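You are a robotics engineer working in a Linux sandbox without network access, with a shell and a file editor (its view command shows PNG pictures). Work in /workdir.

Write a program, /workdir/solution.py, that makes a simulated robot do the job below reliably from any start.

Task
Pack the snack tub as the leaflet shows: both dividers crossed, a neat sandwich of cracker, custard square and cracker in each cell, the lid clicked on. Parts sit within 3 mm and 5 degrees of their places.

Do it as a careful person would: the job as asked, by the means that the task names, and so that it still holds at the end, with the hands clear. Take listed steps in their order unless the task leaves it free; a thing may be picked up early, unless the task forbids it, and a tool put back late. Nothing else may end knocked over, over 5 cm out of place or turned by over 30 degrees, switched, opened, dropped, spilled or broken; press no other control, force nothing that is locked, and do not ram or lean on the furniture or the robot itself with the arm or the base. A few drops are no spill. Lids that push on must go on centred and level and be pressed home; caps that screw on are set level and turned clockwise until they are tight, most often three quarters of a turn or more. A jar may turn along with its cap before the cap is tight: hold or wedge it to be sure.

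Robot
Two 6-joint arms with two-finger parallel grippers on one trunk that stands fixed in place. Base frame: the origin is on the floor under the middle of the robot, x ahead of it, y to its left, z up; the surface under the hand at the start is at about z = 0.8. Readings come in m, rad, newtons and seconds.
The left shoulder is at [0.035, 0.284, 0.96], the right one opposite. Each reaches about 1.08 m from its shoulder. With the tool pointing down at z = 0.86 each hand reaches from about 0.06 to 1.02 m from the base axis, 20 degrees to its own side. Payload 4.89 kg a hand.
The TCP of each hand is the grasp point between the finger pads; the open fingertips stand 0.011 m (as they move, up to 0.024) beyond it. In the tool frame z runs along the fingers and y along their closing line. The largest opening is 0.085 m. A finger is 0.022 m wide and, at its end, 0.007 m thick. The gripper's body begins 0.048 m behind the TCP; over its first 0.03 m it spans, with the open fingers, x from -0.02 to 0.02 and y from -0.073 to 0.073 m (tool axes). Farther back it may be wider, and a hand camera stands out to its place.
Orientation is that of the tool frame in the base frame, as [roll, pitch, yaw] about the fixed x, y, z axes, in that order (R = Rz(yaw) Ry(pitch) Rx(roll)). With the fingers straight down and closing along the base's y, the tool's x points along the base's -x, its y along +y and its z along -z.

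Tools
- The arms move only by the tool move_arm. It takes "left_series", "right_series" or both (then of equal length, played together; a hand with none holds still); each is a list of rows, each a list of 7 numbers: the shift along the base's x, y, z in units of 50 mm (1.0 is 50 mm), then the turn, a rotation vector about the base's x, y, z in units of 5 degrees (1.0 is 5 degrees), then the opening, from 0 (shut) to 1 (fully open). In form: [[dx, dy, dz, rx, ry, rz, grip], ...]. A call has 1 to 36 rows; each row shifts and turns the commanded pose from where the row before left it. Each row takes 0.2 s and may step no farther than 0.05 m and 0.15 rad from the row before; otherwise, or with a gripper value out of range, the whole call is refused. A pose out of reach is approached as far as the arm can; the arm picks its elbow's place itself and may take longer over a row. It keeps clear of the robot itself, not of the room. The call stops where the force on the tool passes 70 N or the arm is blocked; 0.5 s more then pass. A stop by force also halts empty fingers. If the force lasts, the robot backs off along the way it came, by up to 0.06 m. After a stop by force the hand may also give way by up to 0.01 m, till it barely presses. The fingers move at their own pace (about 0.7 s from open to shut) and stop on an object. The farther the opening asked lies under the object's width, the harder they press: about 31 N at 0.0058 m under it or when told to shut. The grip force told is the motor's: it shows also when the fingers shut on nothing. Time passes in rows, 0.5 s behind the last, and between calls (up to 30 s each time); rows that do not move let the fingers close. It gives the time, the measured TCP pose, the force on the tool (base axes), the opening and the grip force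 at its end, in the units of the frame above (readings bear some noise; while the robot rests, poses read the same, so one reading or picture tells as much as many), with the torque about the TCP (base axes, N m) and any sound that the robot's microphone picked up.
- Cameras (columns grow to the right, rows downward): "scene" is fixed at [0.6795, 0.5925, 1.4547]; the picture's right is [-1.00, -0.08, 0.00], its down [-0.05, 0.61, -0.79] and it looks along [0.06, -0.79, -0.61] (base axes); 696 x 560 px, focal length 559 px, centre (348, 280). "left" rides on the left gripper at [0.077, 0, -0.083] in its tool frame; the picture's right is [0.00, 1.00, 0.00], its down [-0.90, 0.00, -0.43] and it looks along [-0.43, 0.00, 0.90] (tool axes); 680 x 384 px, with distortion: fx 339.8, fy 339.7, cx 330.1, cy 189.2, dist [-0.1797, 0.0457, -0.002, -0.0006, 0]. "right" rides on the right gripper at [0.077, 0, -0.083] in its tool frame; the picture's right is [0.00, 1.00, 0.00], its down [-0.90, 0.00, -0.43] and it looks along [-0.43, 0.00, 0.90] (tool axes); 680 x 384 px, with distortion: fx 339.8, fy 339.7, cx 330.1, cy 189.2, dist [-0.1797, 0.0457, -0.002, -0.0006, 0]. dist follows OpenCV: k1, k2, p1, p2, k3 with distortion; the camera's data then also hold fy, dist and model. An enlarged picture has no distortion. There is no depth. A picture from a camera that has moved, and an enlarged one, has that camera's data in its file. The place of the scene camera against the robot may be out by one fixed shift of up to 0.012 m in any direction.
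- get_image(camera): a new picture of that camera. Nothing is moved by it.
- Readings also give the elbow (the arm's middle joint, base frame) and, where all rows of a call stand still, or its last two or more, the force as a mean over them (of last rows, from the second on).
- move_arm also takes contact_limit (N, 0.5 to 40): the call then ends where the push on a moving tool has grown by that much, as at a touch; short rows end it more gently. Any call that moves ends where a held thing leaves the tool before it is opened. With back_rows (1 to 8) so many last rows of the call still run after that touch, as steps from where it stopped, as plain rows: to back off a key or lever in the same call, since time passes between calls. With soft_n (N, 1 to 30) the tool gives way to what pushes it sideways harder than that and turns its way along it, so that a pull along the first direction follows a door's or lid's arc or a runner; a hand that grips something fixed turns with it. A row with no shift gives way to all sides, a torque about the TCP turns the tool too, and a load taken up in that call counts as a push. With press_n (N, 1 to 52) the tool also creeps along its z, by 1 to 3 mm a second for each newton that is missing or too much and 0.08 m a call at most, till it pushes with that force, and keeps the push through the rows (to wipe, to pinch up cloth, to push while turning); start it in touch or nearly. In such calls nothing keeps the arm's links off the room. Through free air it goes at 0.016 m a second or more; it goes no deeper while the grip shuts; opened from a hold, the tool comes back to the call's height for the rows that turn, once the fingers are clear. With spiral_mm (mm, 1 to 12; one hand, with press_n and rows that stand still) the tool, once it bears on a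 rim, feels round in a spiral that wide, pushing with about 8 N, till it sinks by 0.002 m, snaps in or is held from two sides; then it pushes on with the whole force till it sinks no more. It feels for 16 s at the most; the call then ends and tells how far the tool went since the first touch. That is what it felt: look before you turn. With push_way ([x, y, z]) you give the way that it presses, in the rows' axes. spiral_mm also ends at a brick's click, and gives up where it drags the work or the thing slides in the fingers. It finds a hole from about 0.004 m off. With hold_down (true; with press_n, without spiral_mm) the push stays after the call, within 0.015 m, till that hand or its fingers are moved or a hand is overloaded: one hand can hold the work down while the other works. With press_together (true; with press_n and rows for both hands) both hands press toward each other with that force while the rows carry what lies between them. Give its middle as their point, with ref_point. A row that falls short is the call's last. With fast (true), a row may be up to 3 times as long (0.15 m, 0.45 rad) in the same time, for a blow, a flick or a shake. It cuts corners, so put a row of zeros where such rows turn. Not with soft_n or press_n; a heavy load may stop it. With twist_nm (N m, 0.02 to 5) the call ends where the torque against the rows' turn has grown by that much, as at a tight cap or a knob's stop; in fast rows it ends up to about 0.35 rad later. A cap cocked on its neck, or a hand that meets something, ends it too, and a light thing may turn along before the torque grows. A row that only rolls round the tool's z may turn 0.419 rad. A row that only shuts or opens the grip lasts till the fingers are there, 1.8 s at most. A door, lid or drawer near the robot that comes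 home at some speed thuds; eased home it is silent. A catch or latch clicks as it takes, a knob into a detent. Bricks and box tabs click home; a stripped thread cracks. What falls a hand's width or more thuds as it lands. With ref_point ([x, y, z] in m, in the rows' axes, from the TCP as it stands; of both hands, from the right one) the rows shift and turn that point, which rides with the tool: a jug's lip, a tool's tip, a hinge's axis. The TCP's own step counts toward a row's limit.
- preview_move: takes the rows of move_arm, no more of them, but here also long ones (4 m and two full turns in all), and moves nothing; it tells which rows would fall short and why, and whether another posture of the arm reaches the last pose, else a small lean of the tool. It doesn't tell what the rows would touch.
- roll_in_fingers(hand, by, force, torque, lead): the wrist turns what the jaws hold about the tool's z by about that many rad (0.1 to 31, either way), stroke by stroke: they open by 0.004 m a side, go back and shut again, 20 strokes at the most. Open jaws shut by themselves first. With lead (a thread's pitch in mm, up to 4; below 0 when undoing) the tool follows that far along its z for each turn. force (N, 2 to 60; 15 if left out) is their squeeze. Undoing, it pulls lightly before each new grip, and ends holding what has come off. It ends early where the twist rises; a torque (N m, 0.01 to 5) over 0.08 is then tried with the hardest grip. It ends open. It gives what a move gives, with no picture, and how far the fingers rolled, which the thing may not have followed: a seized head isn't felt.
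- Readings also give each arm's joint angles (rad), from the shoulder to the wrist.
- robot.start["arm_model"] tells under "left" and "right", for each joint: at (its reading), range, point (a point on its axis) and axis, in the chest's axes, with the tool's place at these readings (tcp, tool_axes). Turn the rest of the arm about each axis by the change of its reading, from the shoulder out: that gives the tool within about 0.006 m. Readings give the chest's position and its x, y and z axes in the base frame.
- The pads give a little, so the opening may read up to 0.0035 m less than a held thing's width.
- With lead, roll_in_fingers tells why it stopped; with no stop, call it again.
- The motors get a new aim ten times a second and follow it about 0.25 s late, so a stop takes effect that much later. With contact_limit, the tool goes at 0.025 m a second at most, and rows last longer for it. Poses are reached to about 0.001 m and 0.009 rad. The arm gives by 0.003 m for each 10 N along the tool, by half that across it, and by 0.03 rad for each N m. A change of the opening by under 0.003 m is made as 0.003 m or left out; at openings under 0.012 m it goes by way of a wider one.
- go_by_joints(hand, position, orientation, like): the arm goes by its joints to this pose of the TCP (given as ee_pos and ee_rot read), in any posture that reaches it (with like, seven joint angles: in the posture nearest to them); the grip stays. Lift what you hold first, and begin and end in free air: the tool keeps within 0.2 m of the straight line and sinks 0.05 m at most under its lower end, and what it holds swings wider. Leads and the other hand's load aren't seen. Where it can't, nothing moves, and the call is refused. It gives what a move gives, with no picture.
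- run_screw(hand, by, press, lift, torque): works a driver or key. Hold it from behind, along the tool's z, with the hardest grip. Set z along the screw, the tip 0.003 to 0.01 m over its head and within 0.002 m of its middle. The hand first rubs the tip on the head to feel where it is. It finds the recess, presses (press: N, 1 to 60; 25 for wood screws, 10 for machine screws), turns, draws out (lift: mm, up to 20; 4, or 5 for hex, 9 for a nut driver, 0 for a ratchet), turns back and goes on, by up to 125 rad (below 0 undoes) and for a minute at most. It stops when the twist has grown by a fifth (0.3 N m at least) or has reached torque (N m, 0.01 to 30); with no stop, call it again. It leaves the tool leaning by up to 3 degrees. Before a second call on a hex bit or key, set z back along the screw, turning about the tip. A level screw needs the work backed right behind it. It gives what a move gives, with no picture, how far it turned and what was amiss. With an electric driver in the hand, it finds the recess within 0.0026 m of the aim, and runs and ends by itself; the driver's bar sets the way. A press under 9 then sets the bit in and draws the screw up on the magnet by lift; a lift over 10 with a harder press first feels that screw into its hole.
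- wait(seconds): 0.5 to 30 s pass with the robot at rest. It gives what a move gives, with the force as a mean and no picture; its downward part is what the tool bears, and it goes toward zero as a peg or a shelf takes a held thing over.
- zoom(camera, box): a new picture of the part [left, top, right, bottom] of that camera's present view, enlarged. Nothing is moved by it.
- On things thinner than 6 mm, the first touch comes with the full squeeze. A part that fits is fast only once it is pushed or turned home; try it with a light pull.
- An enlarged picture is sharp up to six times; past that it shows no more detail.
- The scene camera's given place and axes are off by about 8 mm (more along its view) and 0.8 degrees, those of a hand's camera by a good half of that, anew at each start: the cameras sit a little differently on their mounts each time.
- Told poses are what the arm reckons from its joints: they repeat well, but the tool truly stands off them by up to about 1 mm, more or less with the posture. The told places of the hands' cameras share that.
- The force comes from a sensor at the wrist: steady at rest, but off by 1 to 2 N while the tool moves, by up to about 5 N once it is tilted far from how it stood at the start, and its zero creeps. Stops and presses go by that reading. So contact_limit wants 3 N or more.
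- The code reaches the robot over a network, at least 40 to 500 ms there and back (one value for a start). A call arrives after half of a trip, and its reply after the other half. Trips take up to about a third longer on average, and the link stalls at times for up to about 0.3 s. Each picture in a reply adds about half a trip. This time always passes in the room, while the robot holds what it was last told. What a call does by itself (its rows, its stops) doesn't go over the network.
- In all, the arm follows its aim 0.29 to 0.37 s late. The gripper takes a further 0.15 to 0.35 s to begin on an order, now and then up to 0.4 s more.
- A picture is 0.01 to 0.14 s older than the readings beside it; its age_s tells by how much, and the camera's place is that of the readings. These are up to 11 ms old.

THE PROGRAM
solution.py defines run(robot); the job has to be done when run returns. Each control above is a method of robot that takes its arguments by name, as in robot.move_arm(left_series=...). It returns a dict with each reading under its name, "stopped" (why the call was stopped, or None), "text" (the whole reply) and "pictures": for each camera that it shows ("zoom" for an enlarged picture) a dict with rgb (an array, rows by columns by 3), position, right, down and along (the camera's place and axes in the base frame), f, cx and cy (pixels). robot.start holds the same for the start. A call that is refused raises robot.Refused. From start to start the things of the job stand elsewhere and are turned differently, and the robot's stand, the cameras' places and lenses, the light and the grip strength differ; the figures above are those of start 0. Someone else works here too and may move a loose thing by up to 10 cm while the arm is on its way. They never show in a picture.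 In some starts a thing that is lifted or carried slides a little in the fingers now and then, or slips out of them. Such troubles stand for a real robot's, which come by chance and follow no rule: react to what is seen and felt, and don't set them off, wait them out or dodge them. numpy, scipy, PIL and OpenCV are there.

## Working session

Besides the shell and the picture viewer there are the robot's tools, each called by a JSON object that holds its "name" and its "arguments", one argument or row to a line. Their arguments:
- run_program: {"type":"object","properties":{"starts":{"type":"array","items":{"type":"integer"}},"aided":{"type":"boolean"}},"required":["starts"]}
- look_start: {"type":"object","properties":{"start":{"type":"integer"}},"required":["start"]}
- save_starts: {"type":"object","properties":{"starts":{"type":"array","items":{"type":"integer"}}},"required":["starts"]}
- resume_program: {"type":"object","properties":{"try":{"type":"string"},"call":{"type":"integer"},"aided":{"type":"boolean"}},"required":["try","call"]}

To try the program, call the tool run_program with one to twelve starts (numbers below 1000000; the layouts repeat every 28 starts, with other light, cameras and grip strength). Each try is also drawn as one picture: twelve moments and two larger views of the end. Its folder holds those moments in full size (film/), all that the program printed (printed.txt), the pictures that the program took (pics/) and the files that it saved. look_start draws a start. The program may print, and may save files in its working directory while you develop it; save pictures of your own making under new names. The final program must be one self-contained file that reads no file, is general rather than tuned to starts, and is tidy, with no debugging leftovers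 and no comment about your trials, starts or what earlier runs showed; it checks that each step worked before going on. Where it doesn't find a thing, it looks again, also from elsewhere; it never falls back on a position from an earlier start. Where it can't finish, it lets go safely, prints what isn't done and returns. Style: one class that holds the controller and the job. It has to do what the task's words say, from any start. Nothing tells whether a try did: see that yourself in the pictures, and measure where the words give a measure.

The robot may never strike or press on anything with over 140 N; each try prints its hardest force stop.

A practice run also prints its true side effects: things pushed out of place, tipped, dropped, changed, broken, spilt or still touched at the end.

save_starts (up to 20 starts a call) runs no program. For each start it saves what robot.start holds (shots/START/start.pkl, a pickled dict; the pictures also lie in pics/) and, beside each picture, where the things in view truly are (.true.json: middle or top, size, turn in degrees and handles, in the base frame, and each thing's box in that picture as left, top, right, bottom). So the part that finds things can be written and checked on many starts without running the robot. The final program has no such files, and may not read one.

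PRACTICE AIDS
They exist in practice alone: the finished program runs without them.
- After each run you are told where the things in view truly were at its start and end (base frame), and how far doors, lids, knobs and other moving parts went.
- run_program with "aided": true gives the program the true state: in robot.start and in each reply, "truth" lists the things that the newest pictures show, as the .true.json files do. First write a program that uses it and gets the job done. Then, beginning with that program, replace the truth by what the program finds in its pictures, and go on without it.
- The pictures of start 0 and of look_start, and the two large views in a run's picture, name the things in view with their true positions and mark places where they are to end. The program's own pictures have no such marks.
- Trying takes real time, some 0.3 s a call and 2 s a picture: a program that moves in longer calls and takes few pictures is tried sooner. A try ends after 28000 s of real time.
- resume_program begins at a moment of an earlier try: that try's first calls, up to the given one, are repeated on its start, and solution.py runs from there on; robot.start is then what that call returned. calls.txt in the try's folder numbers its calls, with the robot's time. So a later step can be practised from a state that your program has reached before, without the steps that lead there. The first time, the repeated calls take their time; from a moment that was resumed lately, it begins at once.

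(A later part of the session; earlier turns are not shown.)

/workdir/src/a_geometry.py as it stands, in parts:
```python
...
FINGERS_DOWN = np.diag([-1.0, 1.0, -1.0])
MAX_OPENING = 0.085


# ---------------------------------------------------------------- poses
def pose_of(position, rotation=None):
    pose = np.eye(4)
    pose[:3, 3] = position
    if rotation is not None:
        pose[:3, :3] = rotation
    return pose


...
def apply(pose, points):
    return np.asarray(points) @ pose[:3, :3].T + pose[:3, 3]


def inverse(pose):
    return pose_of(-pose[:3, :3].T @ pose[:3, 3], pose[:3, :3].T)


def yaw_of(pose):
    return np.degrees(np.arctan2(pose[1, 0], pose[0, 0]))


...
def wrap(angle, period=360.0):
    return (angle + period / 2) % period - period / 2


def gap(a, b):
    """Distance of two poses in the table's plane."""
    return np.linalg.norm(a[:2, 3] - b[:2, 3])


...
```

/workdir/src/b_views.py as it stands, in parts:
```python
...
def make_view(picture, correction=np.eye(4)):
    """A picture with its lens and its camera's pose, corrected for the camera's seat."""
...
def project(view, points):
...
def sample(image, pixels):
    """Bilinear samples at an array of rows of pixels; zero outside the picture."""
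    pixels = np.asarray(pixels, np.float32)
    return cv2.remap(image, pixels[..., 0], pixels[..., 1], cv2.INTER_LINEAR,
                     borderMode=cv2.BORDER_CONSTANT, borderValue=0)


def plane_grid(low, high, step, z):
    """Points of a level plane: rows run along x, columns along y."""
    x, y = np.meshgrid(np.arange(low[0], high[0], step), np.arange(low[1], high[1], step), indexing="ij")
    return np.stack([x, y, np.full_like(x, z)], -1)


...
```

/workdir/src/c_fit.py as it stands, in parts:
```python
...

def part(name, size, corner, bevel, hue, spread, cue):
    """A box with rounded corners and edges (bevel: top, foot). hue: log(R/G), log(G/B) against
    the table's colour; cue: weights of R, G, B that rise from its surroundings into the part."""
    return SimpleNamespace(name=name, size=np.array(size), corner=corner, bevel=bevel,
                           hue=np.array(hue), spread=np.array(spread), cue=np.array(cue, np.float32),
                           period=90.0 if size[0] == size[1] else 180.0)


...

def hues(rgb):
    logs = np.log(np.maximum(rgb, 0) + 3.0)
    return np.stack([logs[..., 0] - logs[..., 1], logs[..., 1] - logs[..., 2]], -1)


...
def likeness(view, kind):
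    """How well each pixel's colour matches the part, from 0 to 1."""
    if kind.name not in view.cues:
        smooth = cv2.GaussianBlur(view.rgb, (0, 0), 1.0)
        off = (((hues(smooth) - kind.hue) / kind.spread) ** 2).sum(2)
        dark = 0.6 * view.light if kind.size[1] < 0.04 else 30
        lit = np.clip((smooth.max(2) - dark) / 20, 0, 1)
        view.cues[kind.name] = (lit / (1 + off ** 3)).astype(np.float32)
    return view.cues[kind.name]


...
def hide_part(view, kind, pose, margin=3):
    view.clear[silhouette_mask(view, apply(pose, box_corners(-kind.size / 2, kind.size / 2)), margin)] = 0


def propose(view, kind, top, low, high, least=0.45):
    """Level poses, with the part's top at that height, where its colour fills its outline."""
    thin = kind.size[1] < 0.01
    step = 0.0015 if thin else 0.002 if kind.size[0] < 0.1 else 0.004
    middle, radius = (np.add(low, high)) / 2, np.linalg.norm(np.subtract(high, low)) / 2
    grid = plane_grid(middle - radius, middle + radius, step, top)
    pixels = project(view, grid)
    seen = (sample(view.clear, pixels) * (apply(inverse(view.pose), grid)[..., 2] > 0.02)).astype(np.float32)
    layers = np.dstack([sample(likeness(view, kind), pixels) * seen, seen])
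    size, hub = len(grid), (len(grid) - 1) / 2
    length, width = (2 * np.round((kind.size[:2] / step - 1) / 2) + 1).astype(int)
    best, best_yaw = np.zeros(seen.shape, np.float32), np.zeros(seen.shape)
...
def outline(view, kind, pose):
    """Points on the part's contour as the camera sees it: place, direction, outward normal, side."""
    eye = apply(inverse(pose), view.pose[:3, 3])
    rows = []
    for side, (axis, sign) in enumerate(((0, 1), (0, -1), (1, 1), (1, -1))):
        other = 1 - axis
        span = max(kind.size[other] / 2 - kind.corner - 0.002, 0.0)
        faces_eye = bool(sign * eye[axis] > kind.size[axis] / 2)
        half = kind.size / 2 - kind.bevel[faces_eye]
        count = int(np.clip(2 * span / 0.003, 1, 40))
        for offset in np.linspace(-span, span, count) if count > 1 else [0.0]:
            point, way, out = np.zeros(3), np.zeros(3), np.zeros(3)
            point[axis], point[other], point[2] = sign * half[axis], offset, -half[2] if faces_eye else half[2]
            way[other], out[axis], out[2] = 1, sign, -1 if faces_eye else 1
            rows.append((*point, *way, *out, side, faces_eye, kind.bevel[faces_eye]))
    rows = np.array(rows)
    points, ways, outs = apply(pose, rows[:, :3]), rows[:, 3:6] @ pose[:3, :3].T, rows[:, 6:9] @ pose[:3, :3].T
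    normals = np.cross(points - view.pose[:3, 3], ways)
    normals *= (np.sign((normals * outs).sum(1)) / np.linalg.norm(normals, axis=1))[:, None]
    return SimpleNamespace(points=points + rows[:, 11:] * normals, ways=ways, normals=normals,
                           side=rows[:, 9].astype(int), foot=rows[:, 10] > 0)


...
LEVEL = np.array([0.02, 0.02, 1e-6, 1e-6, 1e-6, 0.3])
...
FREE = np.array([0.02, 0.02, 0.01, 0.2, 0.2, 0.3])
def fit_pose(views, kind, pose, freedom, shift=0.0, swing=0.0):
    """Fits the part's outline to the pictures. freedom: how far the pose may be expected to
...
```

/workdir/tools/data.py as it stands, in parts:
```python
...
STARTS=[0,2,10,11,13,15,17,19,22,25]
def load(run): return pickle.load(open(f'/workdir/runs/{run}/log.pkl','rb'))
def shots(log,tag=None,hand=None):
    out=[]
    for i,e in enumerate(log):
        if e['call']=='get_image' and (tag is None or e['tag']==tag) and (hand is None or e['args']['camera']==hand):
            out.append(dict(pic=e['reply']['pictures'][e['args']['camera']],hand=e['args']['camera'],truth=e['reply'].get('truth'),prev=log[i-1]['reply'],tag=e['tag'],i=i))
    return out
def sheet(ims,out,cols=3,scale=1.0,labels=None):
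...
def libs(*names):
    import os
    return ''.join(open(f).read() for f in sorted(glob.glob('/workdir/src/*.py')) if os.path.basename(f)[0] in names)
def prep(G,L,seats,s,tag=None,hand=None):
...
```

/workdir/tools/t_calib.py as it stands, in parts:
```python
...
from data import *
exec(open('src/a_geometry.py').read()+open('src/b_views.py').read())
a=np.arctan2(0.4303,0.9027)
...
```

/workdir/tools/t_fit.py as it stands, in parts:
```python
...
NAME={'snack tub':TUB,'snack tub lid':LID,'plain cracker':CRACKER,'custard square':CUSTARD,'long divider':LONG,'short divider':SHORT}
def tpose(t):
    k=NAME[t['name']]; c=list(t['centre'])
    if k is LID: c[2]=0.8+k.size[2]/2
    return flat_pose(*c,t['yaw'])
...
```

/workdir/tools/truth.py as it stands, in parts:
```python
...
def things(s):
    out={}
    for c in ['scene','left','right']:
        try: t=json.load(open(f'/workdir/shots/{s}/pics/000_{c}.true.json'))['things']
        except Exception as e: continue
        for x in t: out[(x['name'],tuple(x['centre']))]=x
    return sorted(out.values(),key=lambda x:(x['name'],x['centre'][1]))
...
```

```bash
cd /workdir && cat tools/collect.py tools/explore_base.py tools/t_fit.py tools/t_prop.py tools/truth.py
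```

```text
def reach(hand,p,R):
    s=1 if hand=='right' else -1
    z=R.as_matrix()[:,2]; w=np.array(p)-0.242*z-[0.06,-0.42*s,0.96]
    a=np.arctan2(w[1],w[0])-s*np.arcsin(0.134/np.hypot(w[0],w[1]))
    f=np.array([np.cos(a),np.sin(a),0]); u=np.cross([-f[1],f[0],0],z); u*=np.sign(u@f)/np.linalg.norm(u)
    w=w-0.1*u
    return np.hypot(w@f,w[2])
def ori(yaw,tilt=0,roll=0): return down(yaw)*Rot.from_euler('yx',[-tilt,roll],degrees=True)
def lookpose(P,yaw,tilt,d,roll=0):
    R=ori(yaw,tilt,roll); cam=np.array(P)-d*R.apply([-0.43,0,0.903])
    return cam-R.apply([0.077,0,-0.083]),R
def run(robot):
    robot=_Recorder(robot)
    try: collect(robot)
    finally: robot.dump()
def collect(robot):
    h=H(robot); T={}
    def upd(tr):
        for t in tr or []: T[(t['name'],tuple(t['centre']))]=t
    upd(robot.start['truth'])
    def shot(hand,p,R,tag):
        p=np.array(p,float); base=np.array([0.06,-0.42 if hand=='right' else 0.42,p[2]])
        while reach(hand,p,R)>0.806: p+=(base-p)*0.005
        robot.tag=tag
        if (R*h.cmd[hand][1].inv()).magnitude()>2.5: h.go(hand,(p+h.cmd[hand][0])/2,down(0))
        h.go(hand,p,R); r=robot.get_image(camera=hand); upd(r['truth'])
    get=lambda n:sorted([t for t in T.values() if t['name']==n],key=lambda t:t['centre'][1])
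    h.go('left',[0.5,0.42,1.1],down(0))
    for p,y in (([0.58,-0.45,1.08],0),([0.58,-0.1,1.08],0),([0.76,-0.1,1.05],0),([0.76,-0.36,1.08],0)): shot('right',p,down(y),'survey')
    def calib(hand,C):
        for yaw,tilt,d,roll in ((0,0,0.24,0),(0,-25,0.2,0),(80,-10,0.22,0),(40,-15,0.3,15),(0,15,0.3,0),(-40,-15,0.3,-15),(-80,-10,0.22,0)):
            shot(hand,*lookpose(C,yaw,tilt,d,roll),'calib')
    cr=get('plain cracker')
    calib('right',np.mean([c['centre'] for c in cr[:2]],0))
    tub=get('snack tub')[0]
    for yaw in (-70,0,70): shot('right',*lookpose(tub['centre'],yaw,0,0.21),'tub')
    d=get('long divider')[0]; s=get('short divider')[0]; C=(np.array(d['centre'])+s['centre'])/2
    shot('right',*lookpose(C,d['yaw']+180,0,0.2),'div'); shot('right',*lookpose(C,d['yaw']+90,0,0.2),'div')
    for c in get('custard square'):
        shot('right',np.array(c['centre'])+[0,0,0.085],ori((c['yaw']+45)%90-45,6),'custard')
    for c in cr[:2]:
        shot('right',np.array(c['centre'])+[0,0,0.08],ori((c['yaw']+45)%90-45,6),'cracker')
    h.go('right',[0.55,-0.42,1.1],down(0))
    for p,y in (([0.58,0.15,1.08],0),([0.76,0.15,1.05],0)): shot('left',p,down(y),'survey')
    cr=get('plain cracker')
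    calib('left',np.mean([c['centre'] for c in cr[-4:]],0))
    lid=get('snack tub lid')[0]
    shot('left',*lookpose(lid['centre'],(lid['yaw']%180)-180,0,0.2),'lid')
    robot.log[0]['things']=list(T.values())
import numpy as np, pickle
from scipy.spatial.transform import Rotation as Rot
np.set_printoptions(precision=4,suppress=True,linewidth=200)
def down(yaw_deg):
    return Rot.from_euler('z',yaw_deg,degrees=True)*Rot.from_matrix(np.diag([-1.,1,-1]))
def tip(w): return 0.011+np.sqrt(0.0575**2-(0.037-(0.085-w)/2)**2)-0.044
class H:
    def __init__(s,robot):
        s.r=robot; s.last=robot.start; s.g={'left':1.,'right':1.}
        s.cmd={h:s.pose(h) for h in s.g}
        st=robot.start; s.mount={}
        for h in s.g:
            p=st['pictures'][h]; m=st['arm_model'][h]
            s.cmd[h]=(np.array(m['tcp'])+[0,0,0.96],Rot.from_matrix(np.array(m['tool_axes']).T))
    def pose(s,h):
        return np.array(s.last[h+'_ee_pos']),Rot.from_euler('xyz',s.last[h+'_ee_rot'])
    def go(s,h,p=None,R=None,g=None,step=0.045,n=None,**k):
        p0,R0=s.cmd[h]
        if R is None: R=R0
        if p is None: p=p0
        if g is not None: s.g[h]=g
        d=np.array(p)-p0; w=(R*R0.inv()).as_rotvec()
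        n=n or int(max(1,np.ceil(np.linalg.norm(d)/step),np.ceil(np.linalg.norm(w)/0.14)))
        rows=[[*(d/n/0.05),*(np.degrees(w)/n/5),s.g[h]]]*n
        s.last=s.r.move_arm(**{h+'_series':[list(map(float,r)) for r in rows]},**k)
        s.cmd[h]=(np.array(p,float),R)
        if s.last['stopped']:
            print('STOPPED',s.last['stopped']); s.cmd[h]=s.pose(h)
        return s.last
    def campose(s,h):
        r=s.r.get_image(camera=h); p=r['pictures'][h]; s.truth=r.get('truth')
        C=np.array([p['right'],p['down'],p['along']]).T
        a=np.arctan2(0.4297,0.9030)
        M=np.array([[0,1,0],[-np.cos(a),0,-np.sin(a)],[-np.sin(a),0,np.cos(a)]]).T
        R=Rot.from_matrix(C@M.T); return p['position']-R.apply([0.077,0,-0.083]),R
    def rep(s,h,tag=''):
        p,R=s.campose(h); c,Rc=s.cmd[h]; e,Re=s.pose(h)
        print(tag,'cam-cmd mm',((p-c)*1e3).round(1),'mrad',((R*Rc.inv()).as_rotvec()*1e3).round(1),' ee-cmd',((e-c)*1e3).round(1),((Re*Rc.inv()).as_rotvec()*1e3).round(1),'F',s.last[h+'_wrist_force'],'w',s.last[h+'_gripper_width'],s.last[h+'_gripper_force'])
    def tr(s,name,near=None):
        T=[t for t in s.truth if t['name']==name]
        if near is not None: T.sort(key=lambda t:np.linalg.norm(np.array(t['centre'][:2])-near))
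        return (T[0]['centre'],T[0]['yaw'],T[0]['tilt'],T[0]['size']) if T else None
import sys,time; sys.path.insert(0,'tools')
from data import *
exec(libs('a','b','c')); G=globals()
seats=pickle.load(open('view/seats.pkl','rb'))
NAME={'snack tub':TUB,'snack tub lid':LID,'plain cracker':CRACKER,'custard square':CUSTARD,'long divider':LONG,'short divider':SHORT}
def tpose(t):
    k=NAME[t['name']]; c=list(t['centre'])
    if k is LID: c[2]=0.8+k.size[2]/2
    return flat_pose(*c,t['yaw'])
def err(k,p,t): return np.array([*(p[:3,3]-t[:3,3])*1e3,wrap(yaw_of(p)-yaw_of(t),k.period)])
def sides(r):
    side=np.concatenate([e.side for e in r.found]); foot=np.concatenate([e.foot for e in r.found])
    f=lambda m:np.median(r.miss[m&r.agree])*1e3 if (m&r.agree).sum()>3 else np.nan
    return np.array([f((side<2)&~foot),f((side>=2)&~foot),f(foot)])
if __name__=='__main__':
  ims=[]; rng=np.random.default_rng(0)
  for s in STARTS:
    L=load(f'007_start{s}'); V=prep(G,L,seats,s)
    tub=[t for t in L[0]['things'] if t['name']=='snack tub'][0]; T=tpose(tub)
    W=[v for v in V if v.tag=='tub']
    t0=time.time(); r=fit_pose(W,TUB,T@flat_pose(0.005,-0.004,0,3),RAISED,0.012,6); t1=time.time()
    print(s,'tub',err(TUB,r.pose,T).round(1),'sup %.2f'%r.support,sides(r).round(2),'single:',*[err(TUB,fit_pose([v],TUB,r.pose,LEVEL).pose,r.pose)[[0,1,3]].round(2) for v in W],'%.2fs'%(t1-t0))
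    if s in(2,15,25): ims+=[draw(G,v,[(TUB,r.pose)]) for v in W]
    v=[v for v in V if v.tag=='lid'][0]; T=tpose([t for t in v.truth if t['name']=='snack tub lid'][0])
    r=fit_pose([v],LID,T@flat_pose(0.005,-0.004,0,3),RAISED,0.012,6); print('   lid',err(LID,r.pose,T).round(1),'sup %.2f'%r.support,sides(r).round(2))
    if s in(2,15,25): ims+=[draw(G,v,[(LID,r.pose)])]
  sheet(ims,'a.png',3,0.9)
import sys; sys.path.insert(0,'tools')
from t_fit import *
for s in STARTS:
    L=load(f'007_start{s}'); V=prep(G,L,seats,s,'survey'); out=[]
    t0=time.time()
    for name,kind,top in (('snack tub',TUB,0.83),('snack tub lid',LID,0.81),('plain cracker',CRACKER,0.819),('custard square',CUSTARD,0.816),('long divider',LONG,0.838),('short divider',SHORT,0.838)):
        T=[tpose(t) for t in L[0]['things'] if t['name']==name]; best=np.zeros(len(T)); e=np.zeros((len(T),2)); false=[]
        for v in V:
            if kind in (LONG,SHORT) and v.hand=='left': continue
            c=v.pose[:3,3]
            for sc,p in propose(v,kind,top,(0.5,c[1]-0.35),(1.05,c[1]+0.35),0.3):
                d=[gap(p,t) for t in T]; i=np.argmin(d)
                if d[i]<0.025:
                    if sc>best[i]: best[i]=sc; e[i]=d[i]*1e3,abs(wrap(yaw_of(p)-yaw_of(T[i]),kind.period))
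                else: false.append((round(sc,2),*p[:2,3].round(2).tolist()))
        out.append('%s %.2f %.0fmm %.0fd %s'%(kind.name[:5],best.min(),*e.max(0),sorted(false)[::-1][:1]))
    print(s,' | '.join(out),'%.1fs'%(time.time()-t0))
import json,pickle,numpy as np
def things(s):
    out={}
    for c in ['scene','left','right']:
        try: t=json.load(open(f'/workdir/shots/{s}/pics/000_{c}.true.json'))['things']
        except Exception as e: continue
        for x in t: out[(x['name'],tuple(x['centre']))]=x
    return sorted(out.values(),key=lambda x:(x['name'],x['centre'][1]))
if __name__=='__main__':
  for s in range(28):
    st=pickle.load(open(f'/workdir/shots/{s}/start.pkl','rb'))
    T=things(s)
    print('==',s,'L',st['left_ee_pos'],'R',st['right_ee_pos'],'cam',st['pictures']['scene']['position'],st['pictures']['scene']['rgb'].shape,st['pictures']['left']['rgb'].shape, st['pictures']['left']['f'])
    cr=[x for x in T if 'cracker' in x['name']]
    print('   crackers',len(cr),cr[0]['size'],cr[0]['foot_top_z'],'x',min(x['centre'][0] for x in cr),max(x['centre'][0] for x in cr),'y',min(x['centre'][1] for x in cr),max(x['centre'][1] for x in cr), set(x['name'] for x in cr), max(x['tilt'] for x in cr))
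    print('   custard',[(x['centre'],x['yaw'],x['tilt']) for x in T if 'custard' in x['name']],[x['size'] for x in T if 'custard' in x['name']][0])
    print('   ',[(x['name'][-9:],x['centre'],x['size'],x['yaw']) for x in T if 'custard' not in x['name'] and 'cracker' not in x['name']])
```

View /workdir/start0/pics/000_scene.png

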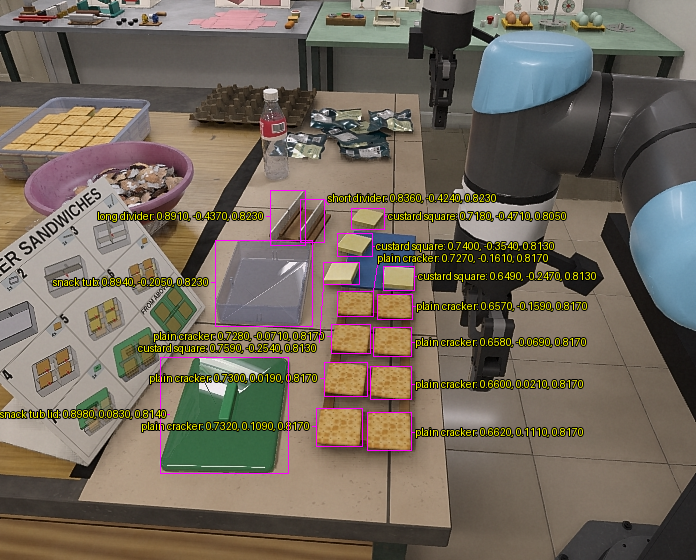

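```bash
cd /workdir && cat > tools/t_lay.py <<'EOF'
import sys; sys.path.insert(0,'tools')
from truth import *
def R(c,h): return np.hypot(c[0]-0.06,c[1]+(0.42 if h=='r' else -0.42))
for s in range(28):
    T=things(s); g=lambda n:[t for t in T if t['name']==n]
    f=lambda t:'(%.2f,%.2f,%d)'%(t['centre'][0],t['centre'][1],t['yaw'])
    tub=g('snack tub'); lid=g('snack tub lid'); lo=g('long divider'); cr=g('plain cracker'); cu=g('custard square')
    print(s,'tub',*[f(t)+'r%.3f l%.2f'%(R(t['centre'],'r'),R(t['centre'],'l')) for t in tub],'lid',*[f(t)+'r%.2f l%.2f'%(R(t['centre'],'r'),R(t['centre'],'l')) for t in lid],'long',*[f(t)+'r%.2f'%R(t['centre'],'r') for t in lo],'cr',len(cr),'x%.2f-%.2f y%.2f..%.2f'%(min(c['centre'][0] for c in cr),max(c['centre'][0] for c in cr),min(c['centre'][1] for c in cr),max(c['centre'][1] for c in cr)),'rmax',np.sort([round(R(c['centre'],'r'),2) for c in cr])[-3:],'cu xmax %.2f'%max(c['centre'][0] for c in cu))
EOF
python3 tools/t_lay.py; cat tools/k.py; cat runs/007_start0/calls.txt | head -5; ls runs
```

```text
0 tub (0.89,-0.20,91)r0.861 l1.04 lid (0.90,0.08,-87)r0.98 l0.90 long (0.89,-0.44,-104)r0.83 cr 8 x0.66-0.73 y-0.16..0.11 rmax [0.8  0.8  0.86] cu xmax 0.76
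1 tub (0.83,-0.01,-91)r0.871 l0.88 lid (0.80,0.24,-94)r0.99 l0.76 long (0.86,-0.26,-76)r0.82 cr 8 x0.59-0.67 y0.00..0.28 rmax [0.86 0.88 0.92] cu xmax 0.70
2 tub (0.94,-0.07,-92)r0.948 l1.01 lid (0.93,0.18,-63)r1.06 l0.90 long (0.95,-0.30,-105)r0.90 cr 8 x0.68-0.75 y-0.02..0.25 rmax [0.9  0.91 0.96] cu xmax 0.80
3 tub (0.94,-0.12,-87)r0.926 l1.03 lid (0.92,0.14,-84)r1.02 l0.90 long (0.95,-0.36,-99)r0.90 cr 8 x0.69-0.77 y-0.07..0.20 rmax [0.88 0.88 0.93] cu xmax 0.81
4 tub (0.90,-0.11,-90)r0.894 l0.99 lid (0.90,0.15,-99)r1.02 l0.88 long (0.90,-0.41,-75)r0.84 cr 8 x0.64-0.72 y-0.10..0.18 rmax [0.82 0.84 0.88] cu xmax 0.74
5 tub (0.94,-0.22,-101)r0.897 l1.08 lid (0.93,0.03,-105)r0.98 l0.95 long (0.96,-0.51,-124)r0.90 cr 8 x0.68-0.77 y-0.15..0.12 rmax [0.84 0.84 0.89] cu xmax 0.79
6 tub (0.86,-0.09,-90)r0.869 l0.95 lid (0.87,0.20,-93)r1.02 l0.84 long (0.92,-0.32,-63)r0.87 cr 8 x0.63-0.72 y-0.00..0.27 rmax [0.89 0.91 0.95] cu xmax 0.74
7 tub (0.93,-0.17,-88)r0.905 l1.05 lid (0.95,0.09,-100)r1.02 l0.95 long (0.92,-0.41,-53)r0.86 cr 8 x0.70-0.78 y-0.12..0.15 rmax [0.86 0.86 0.91] cu xmax 0.76
8 tub (0.88,-0.06,-81)r0.892 l0.94 lid (0.85,0.20,-93)r1.01 l0.82 long (0.89,-0.33,-80)r0.84 cr 8 x0.64-0.72 y-0.01..0.27 rmax [0.89 0.91 0.95] cu xmax 0.73
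9 tub (0.83,-0.23,-87)r0.796 l1.01 lid (0.86,0.03,-75)r0.92 l0.89 long (0.85,-0.45,-91)r0.79 cr 8 x0.60-0.67 y-0.14..0.13 rmax [0.77 0.77 0.82] cu xmax 0.69
10 tub (0.89,-0.16,-99)r0.871 l1.02 lid (0.92,0.13,-62)r1.02 l0.91 long (0.90,-0.42,-70)r0.84 cr 8 x0.65-0.72 y-0.10..0.17 rmax [0.83 0.84 0.89] cu xmax 0.73
11 tub (0.85,-0.25,-82)r0.807 l1.03 lid (0.82,0.01,-107)r0.87 l0.86 long (0.86,-0.49,-64)r0.81 cr 8 x0.59-0.67 y-0.19..0.08 rmax [0.73 0.73 0.79] cu xmax 0.70
12 tub (0.92,-0.18,97)r0.897 l1.05 lid (0.94,0.07,-95)r1.01 l0.94 long (0.91,-0.40,-85)r0.85 cr 8 x0.68-0.75 y-0.17..0.10 rmax [0.81 0.81 0.87] cu xmax 0.77
13 tub (0.94,-0.23,-109)r0.896 l1.09 lid (0.94,0.03,-100)r0.98 l0.96 long (0.94,-0.50,-107)r0.89 cr 8 x0.70-0.78 y-0.21..0.07 rmax [0.8  0.82 0.86] cu xmax 0.79
14 tub (0.86,-0.23,166)r0.824 l1.03 lid (0.82,0.08,94)r0.91 l0.84 long (0.87,-0.43,-72)r0.81 cr 8 x0.61-0.68 y-0.14..0.14 rmax [0.77 0.78 0.83] cu xmax 0.68
15 tub (0.91,-0.13,-91)r0.896 l1.01 lid (0.90,0.11,-90)r0.99 l0.89 long (0.95,-0.34,-128)r0.90 cr 8 x0.69-0.77 y-0.11..0.16 rmax [0.86 0.86 0.91] cu xmax 0.87
16 tub (0.86,-0.20,-91)r0.830 l1.02 lid (0.87,0.04,-93)r0.93 l0.90 long (0.89,-0.46,-80)r0.83 cr 8 x0.65-0.72 y-0.14..0.13 rmax [0.8  0.8  0.86] cu xmax 0.73
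17 tub (0.92,-0.16,-97)r0.902 l1.04 lid (0.92,0.10,-90)r1.00 l0.91 long (0.96,-0.39,-63)r0.90 cr 8 x0.72-0.79 y-0.05..0.23 rmax [0.91 0.92 0.97] cu xmax 0.81
18 tub (0.88,-0.23,-87)r0.844 l1.05 lid (0.87,0.04,-85)r0.93 l0.90 long (0.92,-0.44,-73)r0.86 cr 8 x0.63-0.71 y-0.20..0.07 rmax [0.75 0.76 0.8 ] cu xmax 0.76
19 tub (0.91,-0.15,-180)r0.893 l1.02 lid (0.90,0.08,-98)r0.98 l0.91 long (0.89,-0.45,-79)r0.83 cr 8 x0.67-0.74 y-0.12..0.15 rmax [0.83 0.83 0.88] cu xmax 0.74
20 tub (0.92,-0.12,84)r0.907 l1.01 lid (0.91,0.12,-86)r1.01 l0.90 long (0.95,-0.36,-77)r0.89 cr 8 x0.70-0.77 y-0.04..0.23 rmax [0.91 0.92 0.97] cu xmax 0.77
21 tub (0.85,-0.16,-92)r0.829 l0.98 lid (0.84,0.14,-78)r0.96 l0.83 long (0.82,-0.40,-101)r0.77 cr 8 x0.60-0.68 y-0.07..0.21 rmax [0.81 0.83 0.88] cu xmax 0.68
22 tub (0.95,-0.18,-124)r0.918 l1.07 lid (0.92,0.08,-109)r0.99 l0.92 long (0.96,-0.46,-60)r0.90 cr 8 x0.68-0.76 y-0.17..0.10 rmax [0.82 0.82 0.87] cu xmax 0.79
23 tub (0.81,-0.23,-90)r0.776 l0.99 lid (0.81,0.02,-90)r0.87 l0.85 long (0.85,-0.46,-113)r0.80 cr 8 x0.58-0.67 y-0.17..0.11 rmax [0.74 0.76 0.81] cu xmax 0.70
24 tub (0.84,-0.07,7)r0.854 l0.92 lid (0.83,0.22,-83)r1.00 l0.80 long (0.84,-0.28,-102)r0.80 cr 8 x0.59-0.67 y-0.03..0.24 rmax [0.83 0.84 0.89] cu xmax 0.70
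25 tub (0.97,-0.09,25)r0.966 l1.04 lid (0.92,0.21,-93)r1.07 l0.89 long (0.98,-0.33,-58)r0.92 cr 8 x0.68-0.78 y-0.07..0.21 rmax [0.89 0.91 0.95] cu xmax 0.81
26 tub (0.85,-0.09,-86)r0.858 l0.94 lid (0.87,0.20,-77)r1.02 l0.84 long (0.91,-0.33,-64)r0.85 cr 8 x0.64-0.72 y-0.07..0.20 rmax [0.84 0.85 0.9 ] cu xmax 0.75
27 tub (0.85,-0.18,-88)r0.830 l1.00 lid (0.83,0.11,-86)r0.94 l0.83 long (0.85,-0.39,-54)r0.79 cr 8 x0.58-0.68 y-0.10..0.17 rmax [0.79 0.79 0.84] cu xmax 0.68
import pickle,numpy as np,sys
sys.path.insert(0,'tools')
from truth import things
from scipy.spatial.transform import Rotation as Rot
np.set_printoptions(precision=4,suppress=True,linewidth=200)
for s in range(0,28,4):
    st=pickle.load(open(f'shots/{s}/start.pkl','rb'))
    for h in ('left','right'):
        m=st['arm_model'][h]; p=st['pictures'][h]
        Rt=np.array(m['tool_axes']).T; t=np.array(m['tcp'])+st['chest position']
        C=np.array([p['right'],p['down'],p['along']]).T
        print(s,h,Rt.T@(p['position']-t),(Rt.T@C).T.ravel(),p['f'],p['cx'],p['cy'],p['dist'][:2])
st=pickle.load(open(f'shots/0/start.pkl','rb'))
for h in ('left','right'):
    m=st['arm_model'][h]; P=np.array(m['point']);A=np.array(m['axis']);n=A[1]
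    fl=lambda v:v-n*(v@n)
    print(np.linalg.norm(fl(P[3]-P[1])),np.linalg.norm(fl(P[4]-P[3])),(P[5]-P[0])@n,(P[6]-P[5])@A[5],(np.array(m['tcp'])-P[5])@A[6])
1 2.0 s move_arm
2 3.8 s move_arm
3 4.1 s get_image
4 6.6 s move_arm
5 6.9 s get_image
002_start1
004_start1
005_start1
006_start1
007_start0
007_start10
007_start11
007_start13
007_start15
007_start17
007_start19
007_start2
007_start22
007_start25
```

```bash
cd /workdir && python3 - <<'EOF'
import sys; sys.path.insert(0,'tools')
from data import *
L=load('007_start22')
ims=[x['pic']['rgb'] for x in shots(L,'survey')]
sheet(ims,'a.png',2,1.0)
print(L[0]['reply'].keys())
print(L[1]['reply']['text'])
print(L[0]['things'][0])
EOF
```

```text
dict_keys(['stopped', 'text', 'time_s', 'left_ee_pos', 'left_ee_rot', 'left_wrist_force', 'left_torque', 'left_gripper_width', 'left_gripper_force', 'left_joint angles', 'left_elbow', 'right_ee_pos', 'right_ee_rot', 'right_wrist_force', 'right_torque', 'right_gripper_width', 'right_gripper_force', 'right_joint angles', 'right_elbow', 'chest position', 'chest axes', 'truth', 'pictures', 'arm_model'])
time_s: 1.8
left_ee_pos: [0.4996, 0.4202, 1.1001]
left_ee_rot: [-3.141, 0.004, -3.14]
left_wrist_force: [-0.4, 0.2, 0.0]
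left_torque: [-0.02, -0.06, -0.01]
left_gripper_width: 0.0851
left_gripper_force: 0.0
left_joint angles: [-0.311, -0.171, 0.0, 1.836, 1.669, 1.569, -0.311]
left_elbow: [-0.0071, 0.3909, 1.379]
right_ee_pos: [0.6715, -0.3632, 1.0832]
right_ee_rot: [-3.14, 0.002, -3.14]
right_wrist_force: [-0.5, 0.2, -0.5]
right_torque: [-0.02, -0.08, 0.0]
right_gripper_width: 0.0851
right_gripper_force: 0.1
right_joint angles: [-0.127, 0.262, 0.0, 1.426, 1.689, 1.573, -0.127]
right_elbow: [0.17, -0.427, 1.3709]
left joints allow a turn about the tool's z of: [2.618, -3.316]
chest position: [-0.0, 0.0001, 0.96]
chest axes: [[1.0, 0.0001, 0.0], [-0.0001, 1.0, 0.0], [0.0, 0.0, 1.0]]
{'name': 'snack tub', 'centre': [0.947, -0.182, 0.823], 'size': [0.197, 0.147, 0.046], 'yaw': -124.0, 'tilt': 0, 'foot_top_z': [0.8, 0.846]}
```

View /workdir/view/a.png

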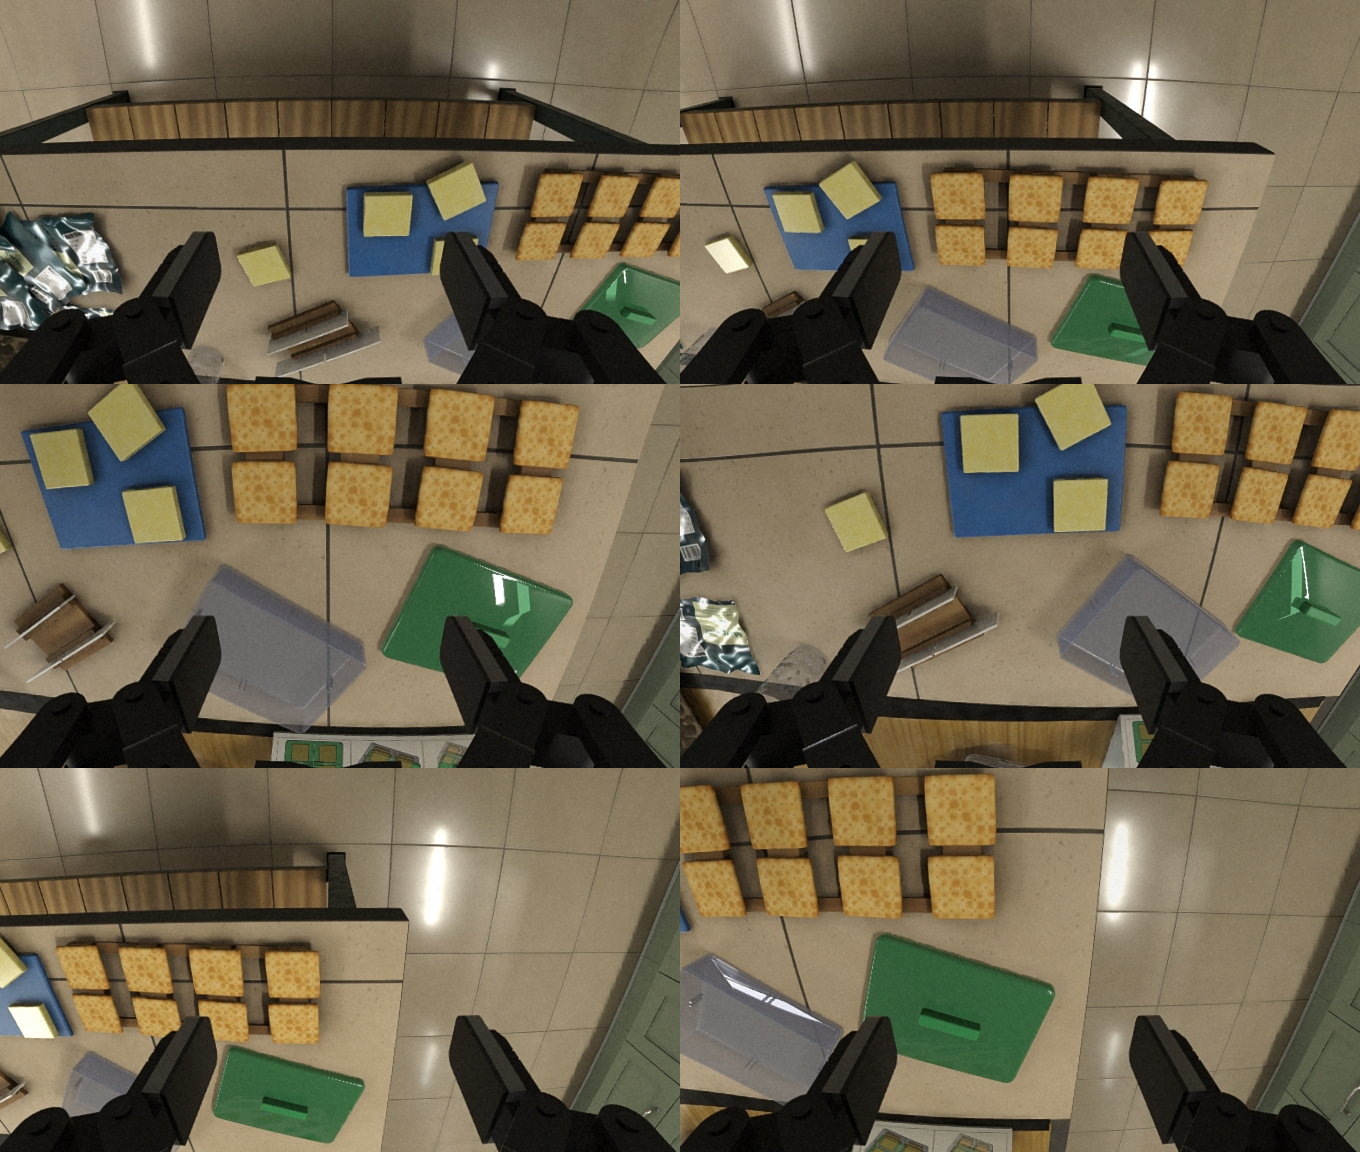

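```bash
cd /workdir && df -h . | tail -1; ls runs/007_start0 runs/007_start0/pics | head -30; cat runs/007_start0/pics/003_right.json 2>/dev/null | head -c 600; python3 - <<'EOF'
import sys; sys.path.insert(0,'tools')
from truth import things
S={}
for s in range(28):
    for t in things(s): S.setdefault(t['name'],set()).add(tuple(t['size']))
print(S)
from data import *
L=load('007_start22')
x=shots(L,'calib','left'); y=shots(L,'div')
sheet([x[0]['pic']['rgb'],x[2]['pic']['rgb'],y[0]['pic']['rgb'],y[1]['pic']['rgb']],'a.png',2,1.0)
exec(libs('a','b','c'))
a=np.arctan2(0.4303,0.9027)
MOUNT=pose_of([0.077,0,-0.083],np.array([[0,1,0],[-np.cos(a),0,-np.sin(a)],[-np.sin(a),0,np.cos(a)]]).T)
for s in (22,2,10):
  L=load(f'007_start{s}')
  for h in ('right','left'):
    B=[];T=[]
    for e in shots(L,None,h):
        v=make_view(e['pic']); t=v.told@inverse(MOUNT); ee=pose_of(e['prev'][h+'_ee_pos'],Rotation.from_euler('xyz',e['prev'][h+'_ee_rot']).as_matrix())
        B.append((t[:3,3]-ee[:3,3])*1e3); T.append(ee[:3,:3].T@B[-1])
    print(s,h,'base',np.mean(B,0).round(2),np.std(B,0).round(2),'tool',np.mean(T,0).round(2),np.std(T,0).round(2))
EOF
```

```text
/dev/vda        252G  2.0G   80G   3% /
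runs/007_start0:
calls.txt
film
film.png
log.pkl
pics
printed.txt
solution.py

runs/007_start0/pics:
000_left.json
000_left.png
000_right.json
000_right.png
000_scene.json
000_scene.png
003_right.json
003_right.png
006_right.json
006_right.png
008_right.json
008_right.png
011_right.json
011_right.png
013_right.json
013_right.png
016_right.json
016_right.png
018_right.json
018_right.png
{"position": [0.5037, -0.45, 1.1624], "right": [0.0013, 1.0, 0.0016], "down": [0.9033, -0.0019, 0.4292], "along": [0.4292, 0.0008, -0.9033], "f": 339.8, "cx": 330.1, "cy": 189.2, "fy": 339.7, "dist": [-0.1797, 0.0457, -0.002, -0.0006, 0], "model": "radial", "age_s": 0.038}{'custard square': {(0.057, 0.057, 0.011)}, 'long divider': {(0.19, 0.003, 0.03)}, 'plain cracker': {(0.061, 0.061, 0.006)}, 'short divider': {(0.139, 0.003, 0.03)}, 'snack tub': {(0.197, 0.147, 0.046)}, 'snack tub lid': {(0.205, 0.155, 0.028)}}
22 right base [-1.14  0.26 -1.01] [0.28 0.27 0.29] tool [0.98 0.3  1.01] [0.5  0.43 0.37]
22 left base [0.5  0.38 0.42] [0.26 0.29 0.41] tool [-0.25  0.27 -0.47] [0.54 0.33 0.37]
2 right base [ 0.35  0.61 -0.55] [0.21 0.22 0.25] tool [-0.31  0.52  0.54] [0.36 0.3  0.25]
2 left base [ 0.26 -0.22  0.55] [0.23 0.15 0.34] tool [-0.17 -0.09 -0.54] [0.3  0.25 0.35]
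10 right base [ 0.5   0.31 -0.66] [0.27 0.24 0.24] tool [-0.48  0.13  0.66] [0.32 0.32 0.29]
10 left base [-0.04 -0.36  0.28] [0.28 0.27 0.54] tool [ 0.04 -0.24 -0.27] [0.37 0.31 0.53]
```

View /workdir/view/a.png

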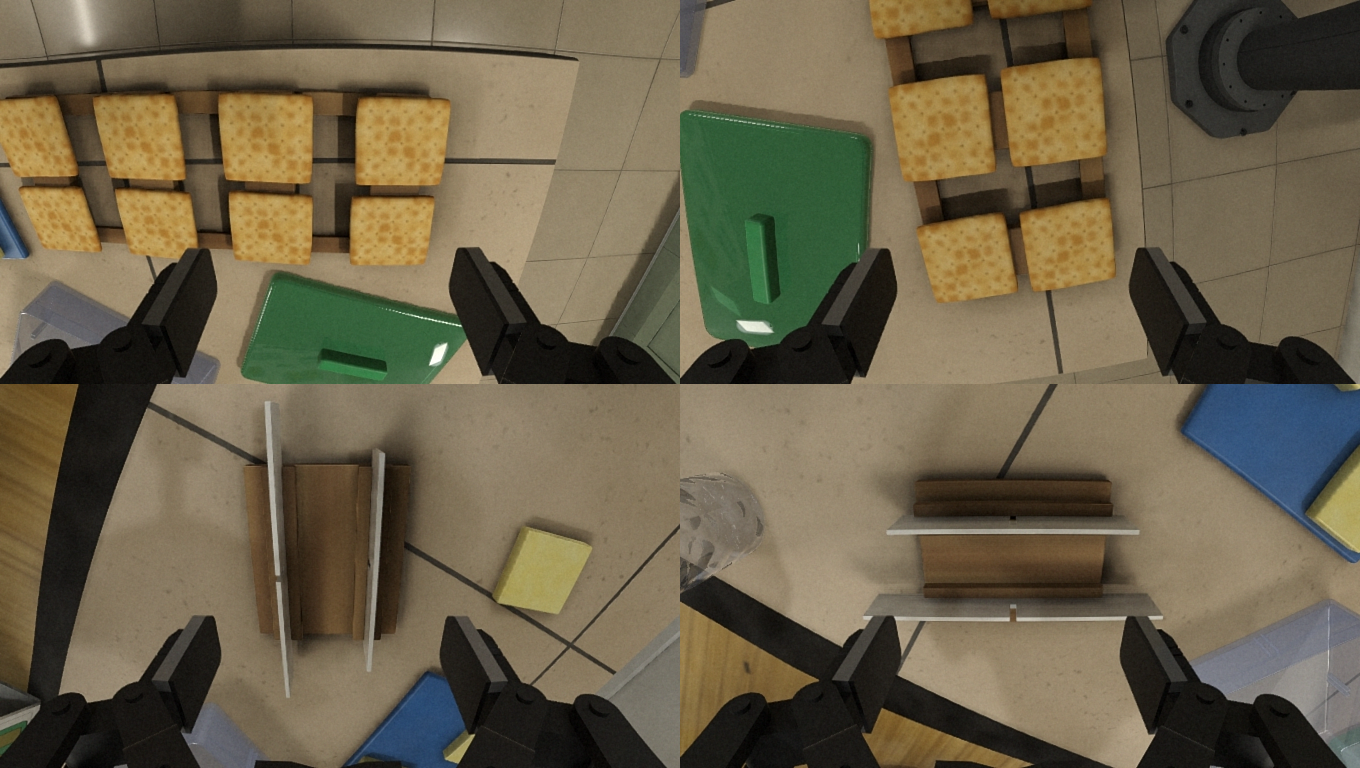

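```bash
cd /workdir && python3 - <<'EOF'
import re
s=open('src/c_fit.py').read()
a=s.index('def part(name'); b=s.index('def hues(rgb)')
s=s[:a]+'''def part(name, size, top=0.0, count=1, corner=0.0, bevel=(0, 0), hue=(0, 0), spread=(1, 1), cue=(0, 0, 0)):
    """A box with rounded corners and edges (bevel: top, foot). top: how far over the table to look
    for it; hue: log(R/G), log(G/B) against the table's colour; cue: weights of R, G, B that
    rise from its surroundings into the part."""
    return SimpleNamespace(name=name, size=np.array(size), top=TABLE_Z + top, count=count, corner=corner,
                           bevel=bevel, hue=np.array(hue), spread=np.array(spread), cue=np.array(cue, np.float32),
                           thin=size[1] < 0.01, period=90.0 if size[0] == size[1] else 180.0)


TUB = part("tub", (0.1966, 0.1466, 0.046), 0.030, 1, 0.009, (0.0008, 0.003),
           (-0.095, -0.22), (0.05, 0.075), (-0.25, -0.75, 1))
LID = part("lid", (0.205, 0.155, 0.012), 0.012, 1, 0.013, (0.004, 0.001),
           (-0.60, 0.17), (0.32, 0.20), (-0.7, 1, -0.3))
CRACKER = part("cracker", (0.0609, 0.0609, 0.0056), 0.0194, 8, 0.005, (0.001, 0.0017),
               (0.09, 0.37), (0.065, 0.16), (0.3, 0.9, -1))
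CUSTARD = part("custard square", (0.0569, 0.0569, 0.011), 0.016, 4, 0.004, (0.001, 0.0017),
               (-0.05, 0.27), (0.045, 0.16), (-0.5, 1.2, -0.6))
WHITE = dict(hue=(-0.07, -0.11), spread=(0.05, 0.06), cue=(-0.3, 0.3, 0.6))
LONG = part("long divider", (0.1896, 0.003, 0.030), 0.038, **WHITE)
SHORT = part("short divider", (0.1394, 0.003, 0.030), 0.038, **WHITE)
BOARD = part("board", (0.170, 0.130, 0.008), 0.008, hue=(-0.70, -0.60), spread=(0.40, 0.25))


'''+s[b:]
s=s.replace("dark = 0.6 * view.light if kind.size[1] < 0.04 else 30","dark = 0.6 * view.light if kind.thin else 30")
s=s.replace("    thin = kind.size[1] < 0.01\n","    thin = kind.thin\n")
s=s.replace("faces_eye = bool(sign * eye[axis] > kind.size[axis] / 2)","faces_eye = bool(sign * eye[axis] > kind.size[axis] / 2) and not kind.thin")
s+='''

def ends_found(fit):
    """The share of the end points in view at which an edge lies where it should."""
    ends = np.concatenate([(e.side < 2) & e.visible for e in fit.found])
    return fit.agree[ends].sum() / max(ends.sum(), 2)


def in_sight(view, kind, pose):
    """The share of the part's top that the view shows."""
    spots = apply(pose, plane_grid(-kind.size / 2, kind.size / 2 + 1e-6, kind.size[0] / 6, kind.size[2] / 2))
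    return float(np.mean(sample(view.clear, project(view, spots)) * (apply(inverse(view.pose), spots)[..., 2] > 0.02)))


def detect(views, kind, low, high):
    """Poses of all parts of this kind that the views show in that area, the surest first."""
    proposals = [(score, pose, view) for view in views for score, pose in propose(view, kind, kind.top, low, high)]
    found = []
    for score, pose, view in sorted(proposals, key=lambda item: -item[0])[:4 * kind.count + 8]:
        if any(gap(pose, other) < 0.012 for _, other in found):
            continue
        if kind is TUB:
            pose[2, 3] = TABLE_Z + kind.size[2] / 2
        showing = [v for v in views if v is view or in_sight(v, kind, pose) > 0.5]
        if kind.period == 90.0:
            fit = fit_pose([view], kind, pose, FREE, 0.004, 5)
        else:
            fit = fit_pose(showing, kind, pose, LEVEL, 0.04 if kind is TUB else 0.016, 4 if kind.thin else 8)
        quality = fit.support * (ends_found(fit) if kind.thin else 1.0)
        if quality > 0.4 and not any(gap(fit.pose, other) < 0.03 for _, other in found):
            found.append((quality + score, fit.pose))
    return sorted(found, key=lambda item: -item[0])
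'''
open('src/c_fit.py','w').write(s)
s=open('src/a_geometry.py').read()
s=s.replace("MAX_OPENING = 0.085\n","MAX_OPENING = 0.085\nTABLE_Z = 0.8\n")
open('src/a_geometry.py','w').write(s)
EOF
cat tools/t_calib.py
cat > tools/t_det.py <<'EOF'
import sys; sys.path.insert(0,'tools')
from t_fit import *
for s in STARTS:
    L=load(f'007_start{s}'); V=prep(G,L,seats,s,'survey'); out=[]
    t0=time.time()
    for name,kind in NAME.items():
        if kind.thin and name=='long divider':
            for v in V: hide_part(v,TUB,tub,5)
        T=[tpose(t) for t in L[0]['things'] if t['name']==name]
        F=detect(V,kind,(0.5,-0.75),(1.08,0.42))
        if kind is TUB: tub=F[0][1]
        good=[];false=[]
        for q,p in F:
            d=[gap(p,t) for t in T]; i=np.argmin(d)
            if d[i]<0.012: good.append((q,d[i]*1e3,abs(p[2,3]-T[i][2,3])*1e3,abs(wrap(yaw_of(p)-yaw_of(T[i]),kind.period))))
            else: false.append((round(q,2),*p[:2,3].round(2).tolist()))
        good=np.array(good).reshape(-1,4)
        out.append('%s %d q%.2f %.0fmm z%.0f %.0fd %s'%((kind.name[:5],len(good),good[:,0].min(),*good[:,1:].max(0),false[:1] or '') if len(good) else (kind.name,0,0,0,0,0,false)))
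    print(s,' | '.join(out),'%.0fs'%(time.time()-t0))
EOF
python3 tools/t_det.py
```

```text
import sys,time; sys.path.insert(0,'tools')
from data import *
exec(open('src/a_geometry.py').read()+open('src/b_views.py').read())
a=np.arctan2(0.4303,0.9027)
MOUNT=pose_of([0.077,0,-0.083],np.array([[0,1,0],[-np.cos(a),0,-np.sin(a)],[-np.sin(a),0,np.cos(a)]]).T)
seats={}
for s in STARTS:
  L=load(f'007_start{s}')
  for h in ('right','left'):
    S=shots(L,'calib',h); V=[make_view(x['pic']) for x in S]
    for v in V: hide_fingers(v,v.told@inverse(MOUNT),0.085,16)
    V[0],V[1]=V[1],V[0]
    mid=apply(V[0].told,[0,0,0.2]); t=time.time()
    r=solve_seat(V,mid); seats[s,h]=r.seat
    z=r.points[:,2]; zc=z[(z>0.816)&(z<0.823)]; zt=z[(z>0.796)&(z<0.804)]
    seen=np.isfinite(r.rays[...,0])
    pv=np.array([r.misses[seen[:,k],k].mean(0) for k in range(len(V))])
    print(s,h[0],len(z),(r.twist*1e3).round(1),'rms %.3f perview %.3f'%(np.sqrt((r.misses**2).sum()/seen.sum())*1e3,np.sqrt((pv**2).sum(1).mean())*1e3),'zc %.4f(%d) zt %.4f(%d)'%(np.median(zc),len(zc),np.median(zt),len(zt)),seen.sum(0),'%.1fs'%(time.time()-t))
pickle.dump(seats,open('view/seats.pkl','wb'))
0 tub 1 q1.56 1mm z0 0d  | lid 1 q1.55 1mm z0 0d  | crack 8 q1.75 6mm z6 1d  | custa 4 q1.87 7mm z10 2d  | long  1 q1.46 1mm z0 0d  | short 1 q1.53 1mm z0 0d  31s
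2 tub 1 q1.62 1mm z0 0d  | lid 1 q1.67 1mm z0 0d  | crack 8 q1.76 8mm z7 2d  | custa 4 q1.89 2mm z2 1d  | long divider 0 q0.00 0mm z0 0d [(np.float64(1.34), 0.91, -0.26)] | short 1 q1.47 0mm z0 0d [(np.float64(1.17), 0.95, -0.33)] 32s
10 tub 1 q1.56 2mm z0 0d  | lid 1 q1.53 2mm z0 0d  | crack 8 q1.72 10mm z9 1d  | custa 4 q1.88 2mm z6 2d  | long  1 q1.37 3mm z0 0d  | short 1 q1.49 1mm z0 0d [(np.float64(1.13), 0.92, -0.48)] 31s
11 tub 1 q1.43 1mm z0 0d  | lid 1 q1.39 1mm z0 1d  | crack 8 q1.72 10mm z7 1d [(np.float64(1.07), 1.04, -0.38)] | custa 4 q1.84 6mm z11 3d  | long  1 q1.49 2mm z0 1d  | short 1 q1.40 1mm z0 1d  31s
13 tub 1 q1.42 3mm z0 0d  | lid 1 q1.51 2mm z0 0d  | crack 8 q1.74 8mm z10 2d  | custa 4 q1.87 5mm z11 1d  | long  1 q1.09 5mm z0 0d  | short divider 0 q0.00 0mm z0 0d [] 33s
15 tub 1 q1.61 2mm z0 0d  | lid 1 q1.65 1mm z0 0d  | crack 8 q1.70 8mm z7 1d  | custa 4 q1.73 4mm z4 1d  | long  1 q1.38 2mm z0 0d [(np.float64(1.29), 0.92, -0.29)] | short 1 q1.64 3mm z0 0d [(np.float64(1.24), 1.06, 0.07)] 33s
17 tub 1 q1.59 1mm z0 0d  | lid 1 q1.59 2mm z0 1d  | crack 8 q1.73 10mm z7 1d  | custa 4 q1.82 3mm z4 2d  | long  1 q1.43 2mm z0 1d  | short 1 q1.55 1mm z0 1d  33s
19 tub 1 q1.50 1mm z0 0d [(np.float64(1.03), 0.87, -0.15)] | lid 1 q1.57 1mm z0 0d  | crack 8 q1.73 5mm z7 2d  | custa 4 q1.70 2mm z6 1d  | long  1 q1.51 1mm z0 1d  | short 1 q1.41 2mm z0 0d [(np.float64(1.17), 0.88, -0.42)] 33s
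22 tub 1 q1.11 1mm z0 1d  | lid 1 q1.73 1mm z0 1d  | crack 8 q1.70 9mm z8 1d  | custa 4 q1.87 4mm z10 1d  | long  1 q1.29 2mm z0 0d [(np.float64(1.24), 0.92, -0.5)] | short divider 0 q0.00 0mm z0 0d [(np.float64(1.37), 0.94, -0.44), (np.float64(1.15), 0.89, -0.45)] 32s
25 tub 1 q1.60 1mm z0 1d  | lid 1 q1.48 1mm z0 0d  | crack 8 q1.73 12mm z9 1d  | custa 4 q1.89 5mm z8 2d  | long  1 q1.88 2mm z0 0d [(np.float64(1.15), 0.94, -0.38)] | short 1 q1.62 1mm z0 0d [(np.float64(1.18), 0.96, -0.31)] 31s
```

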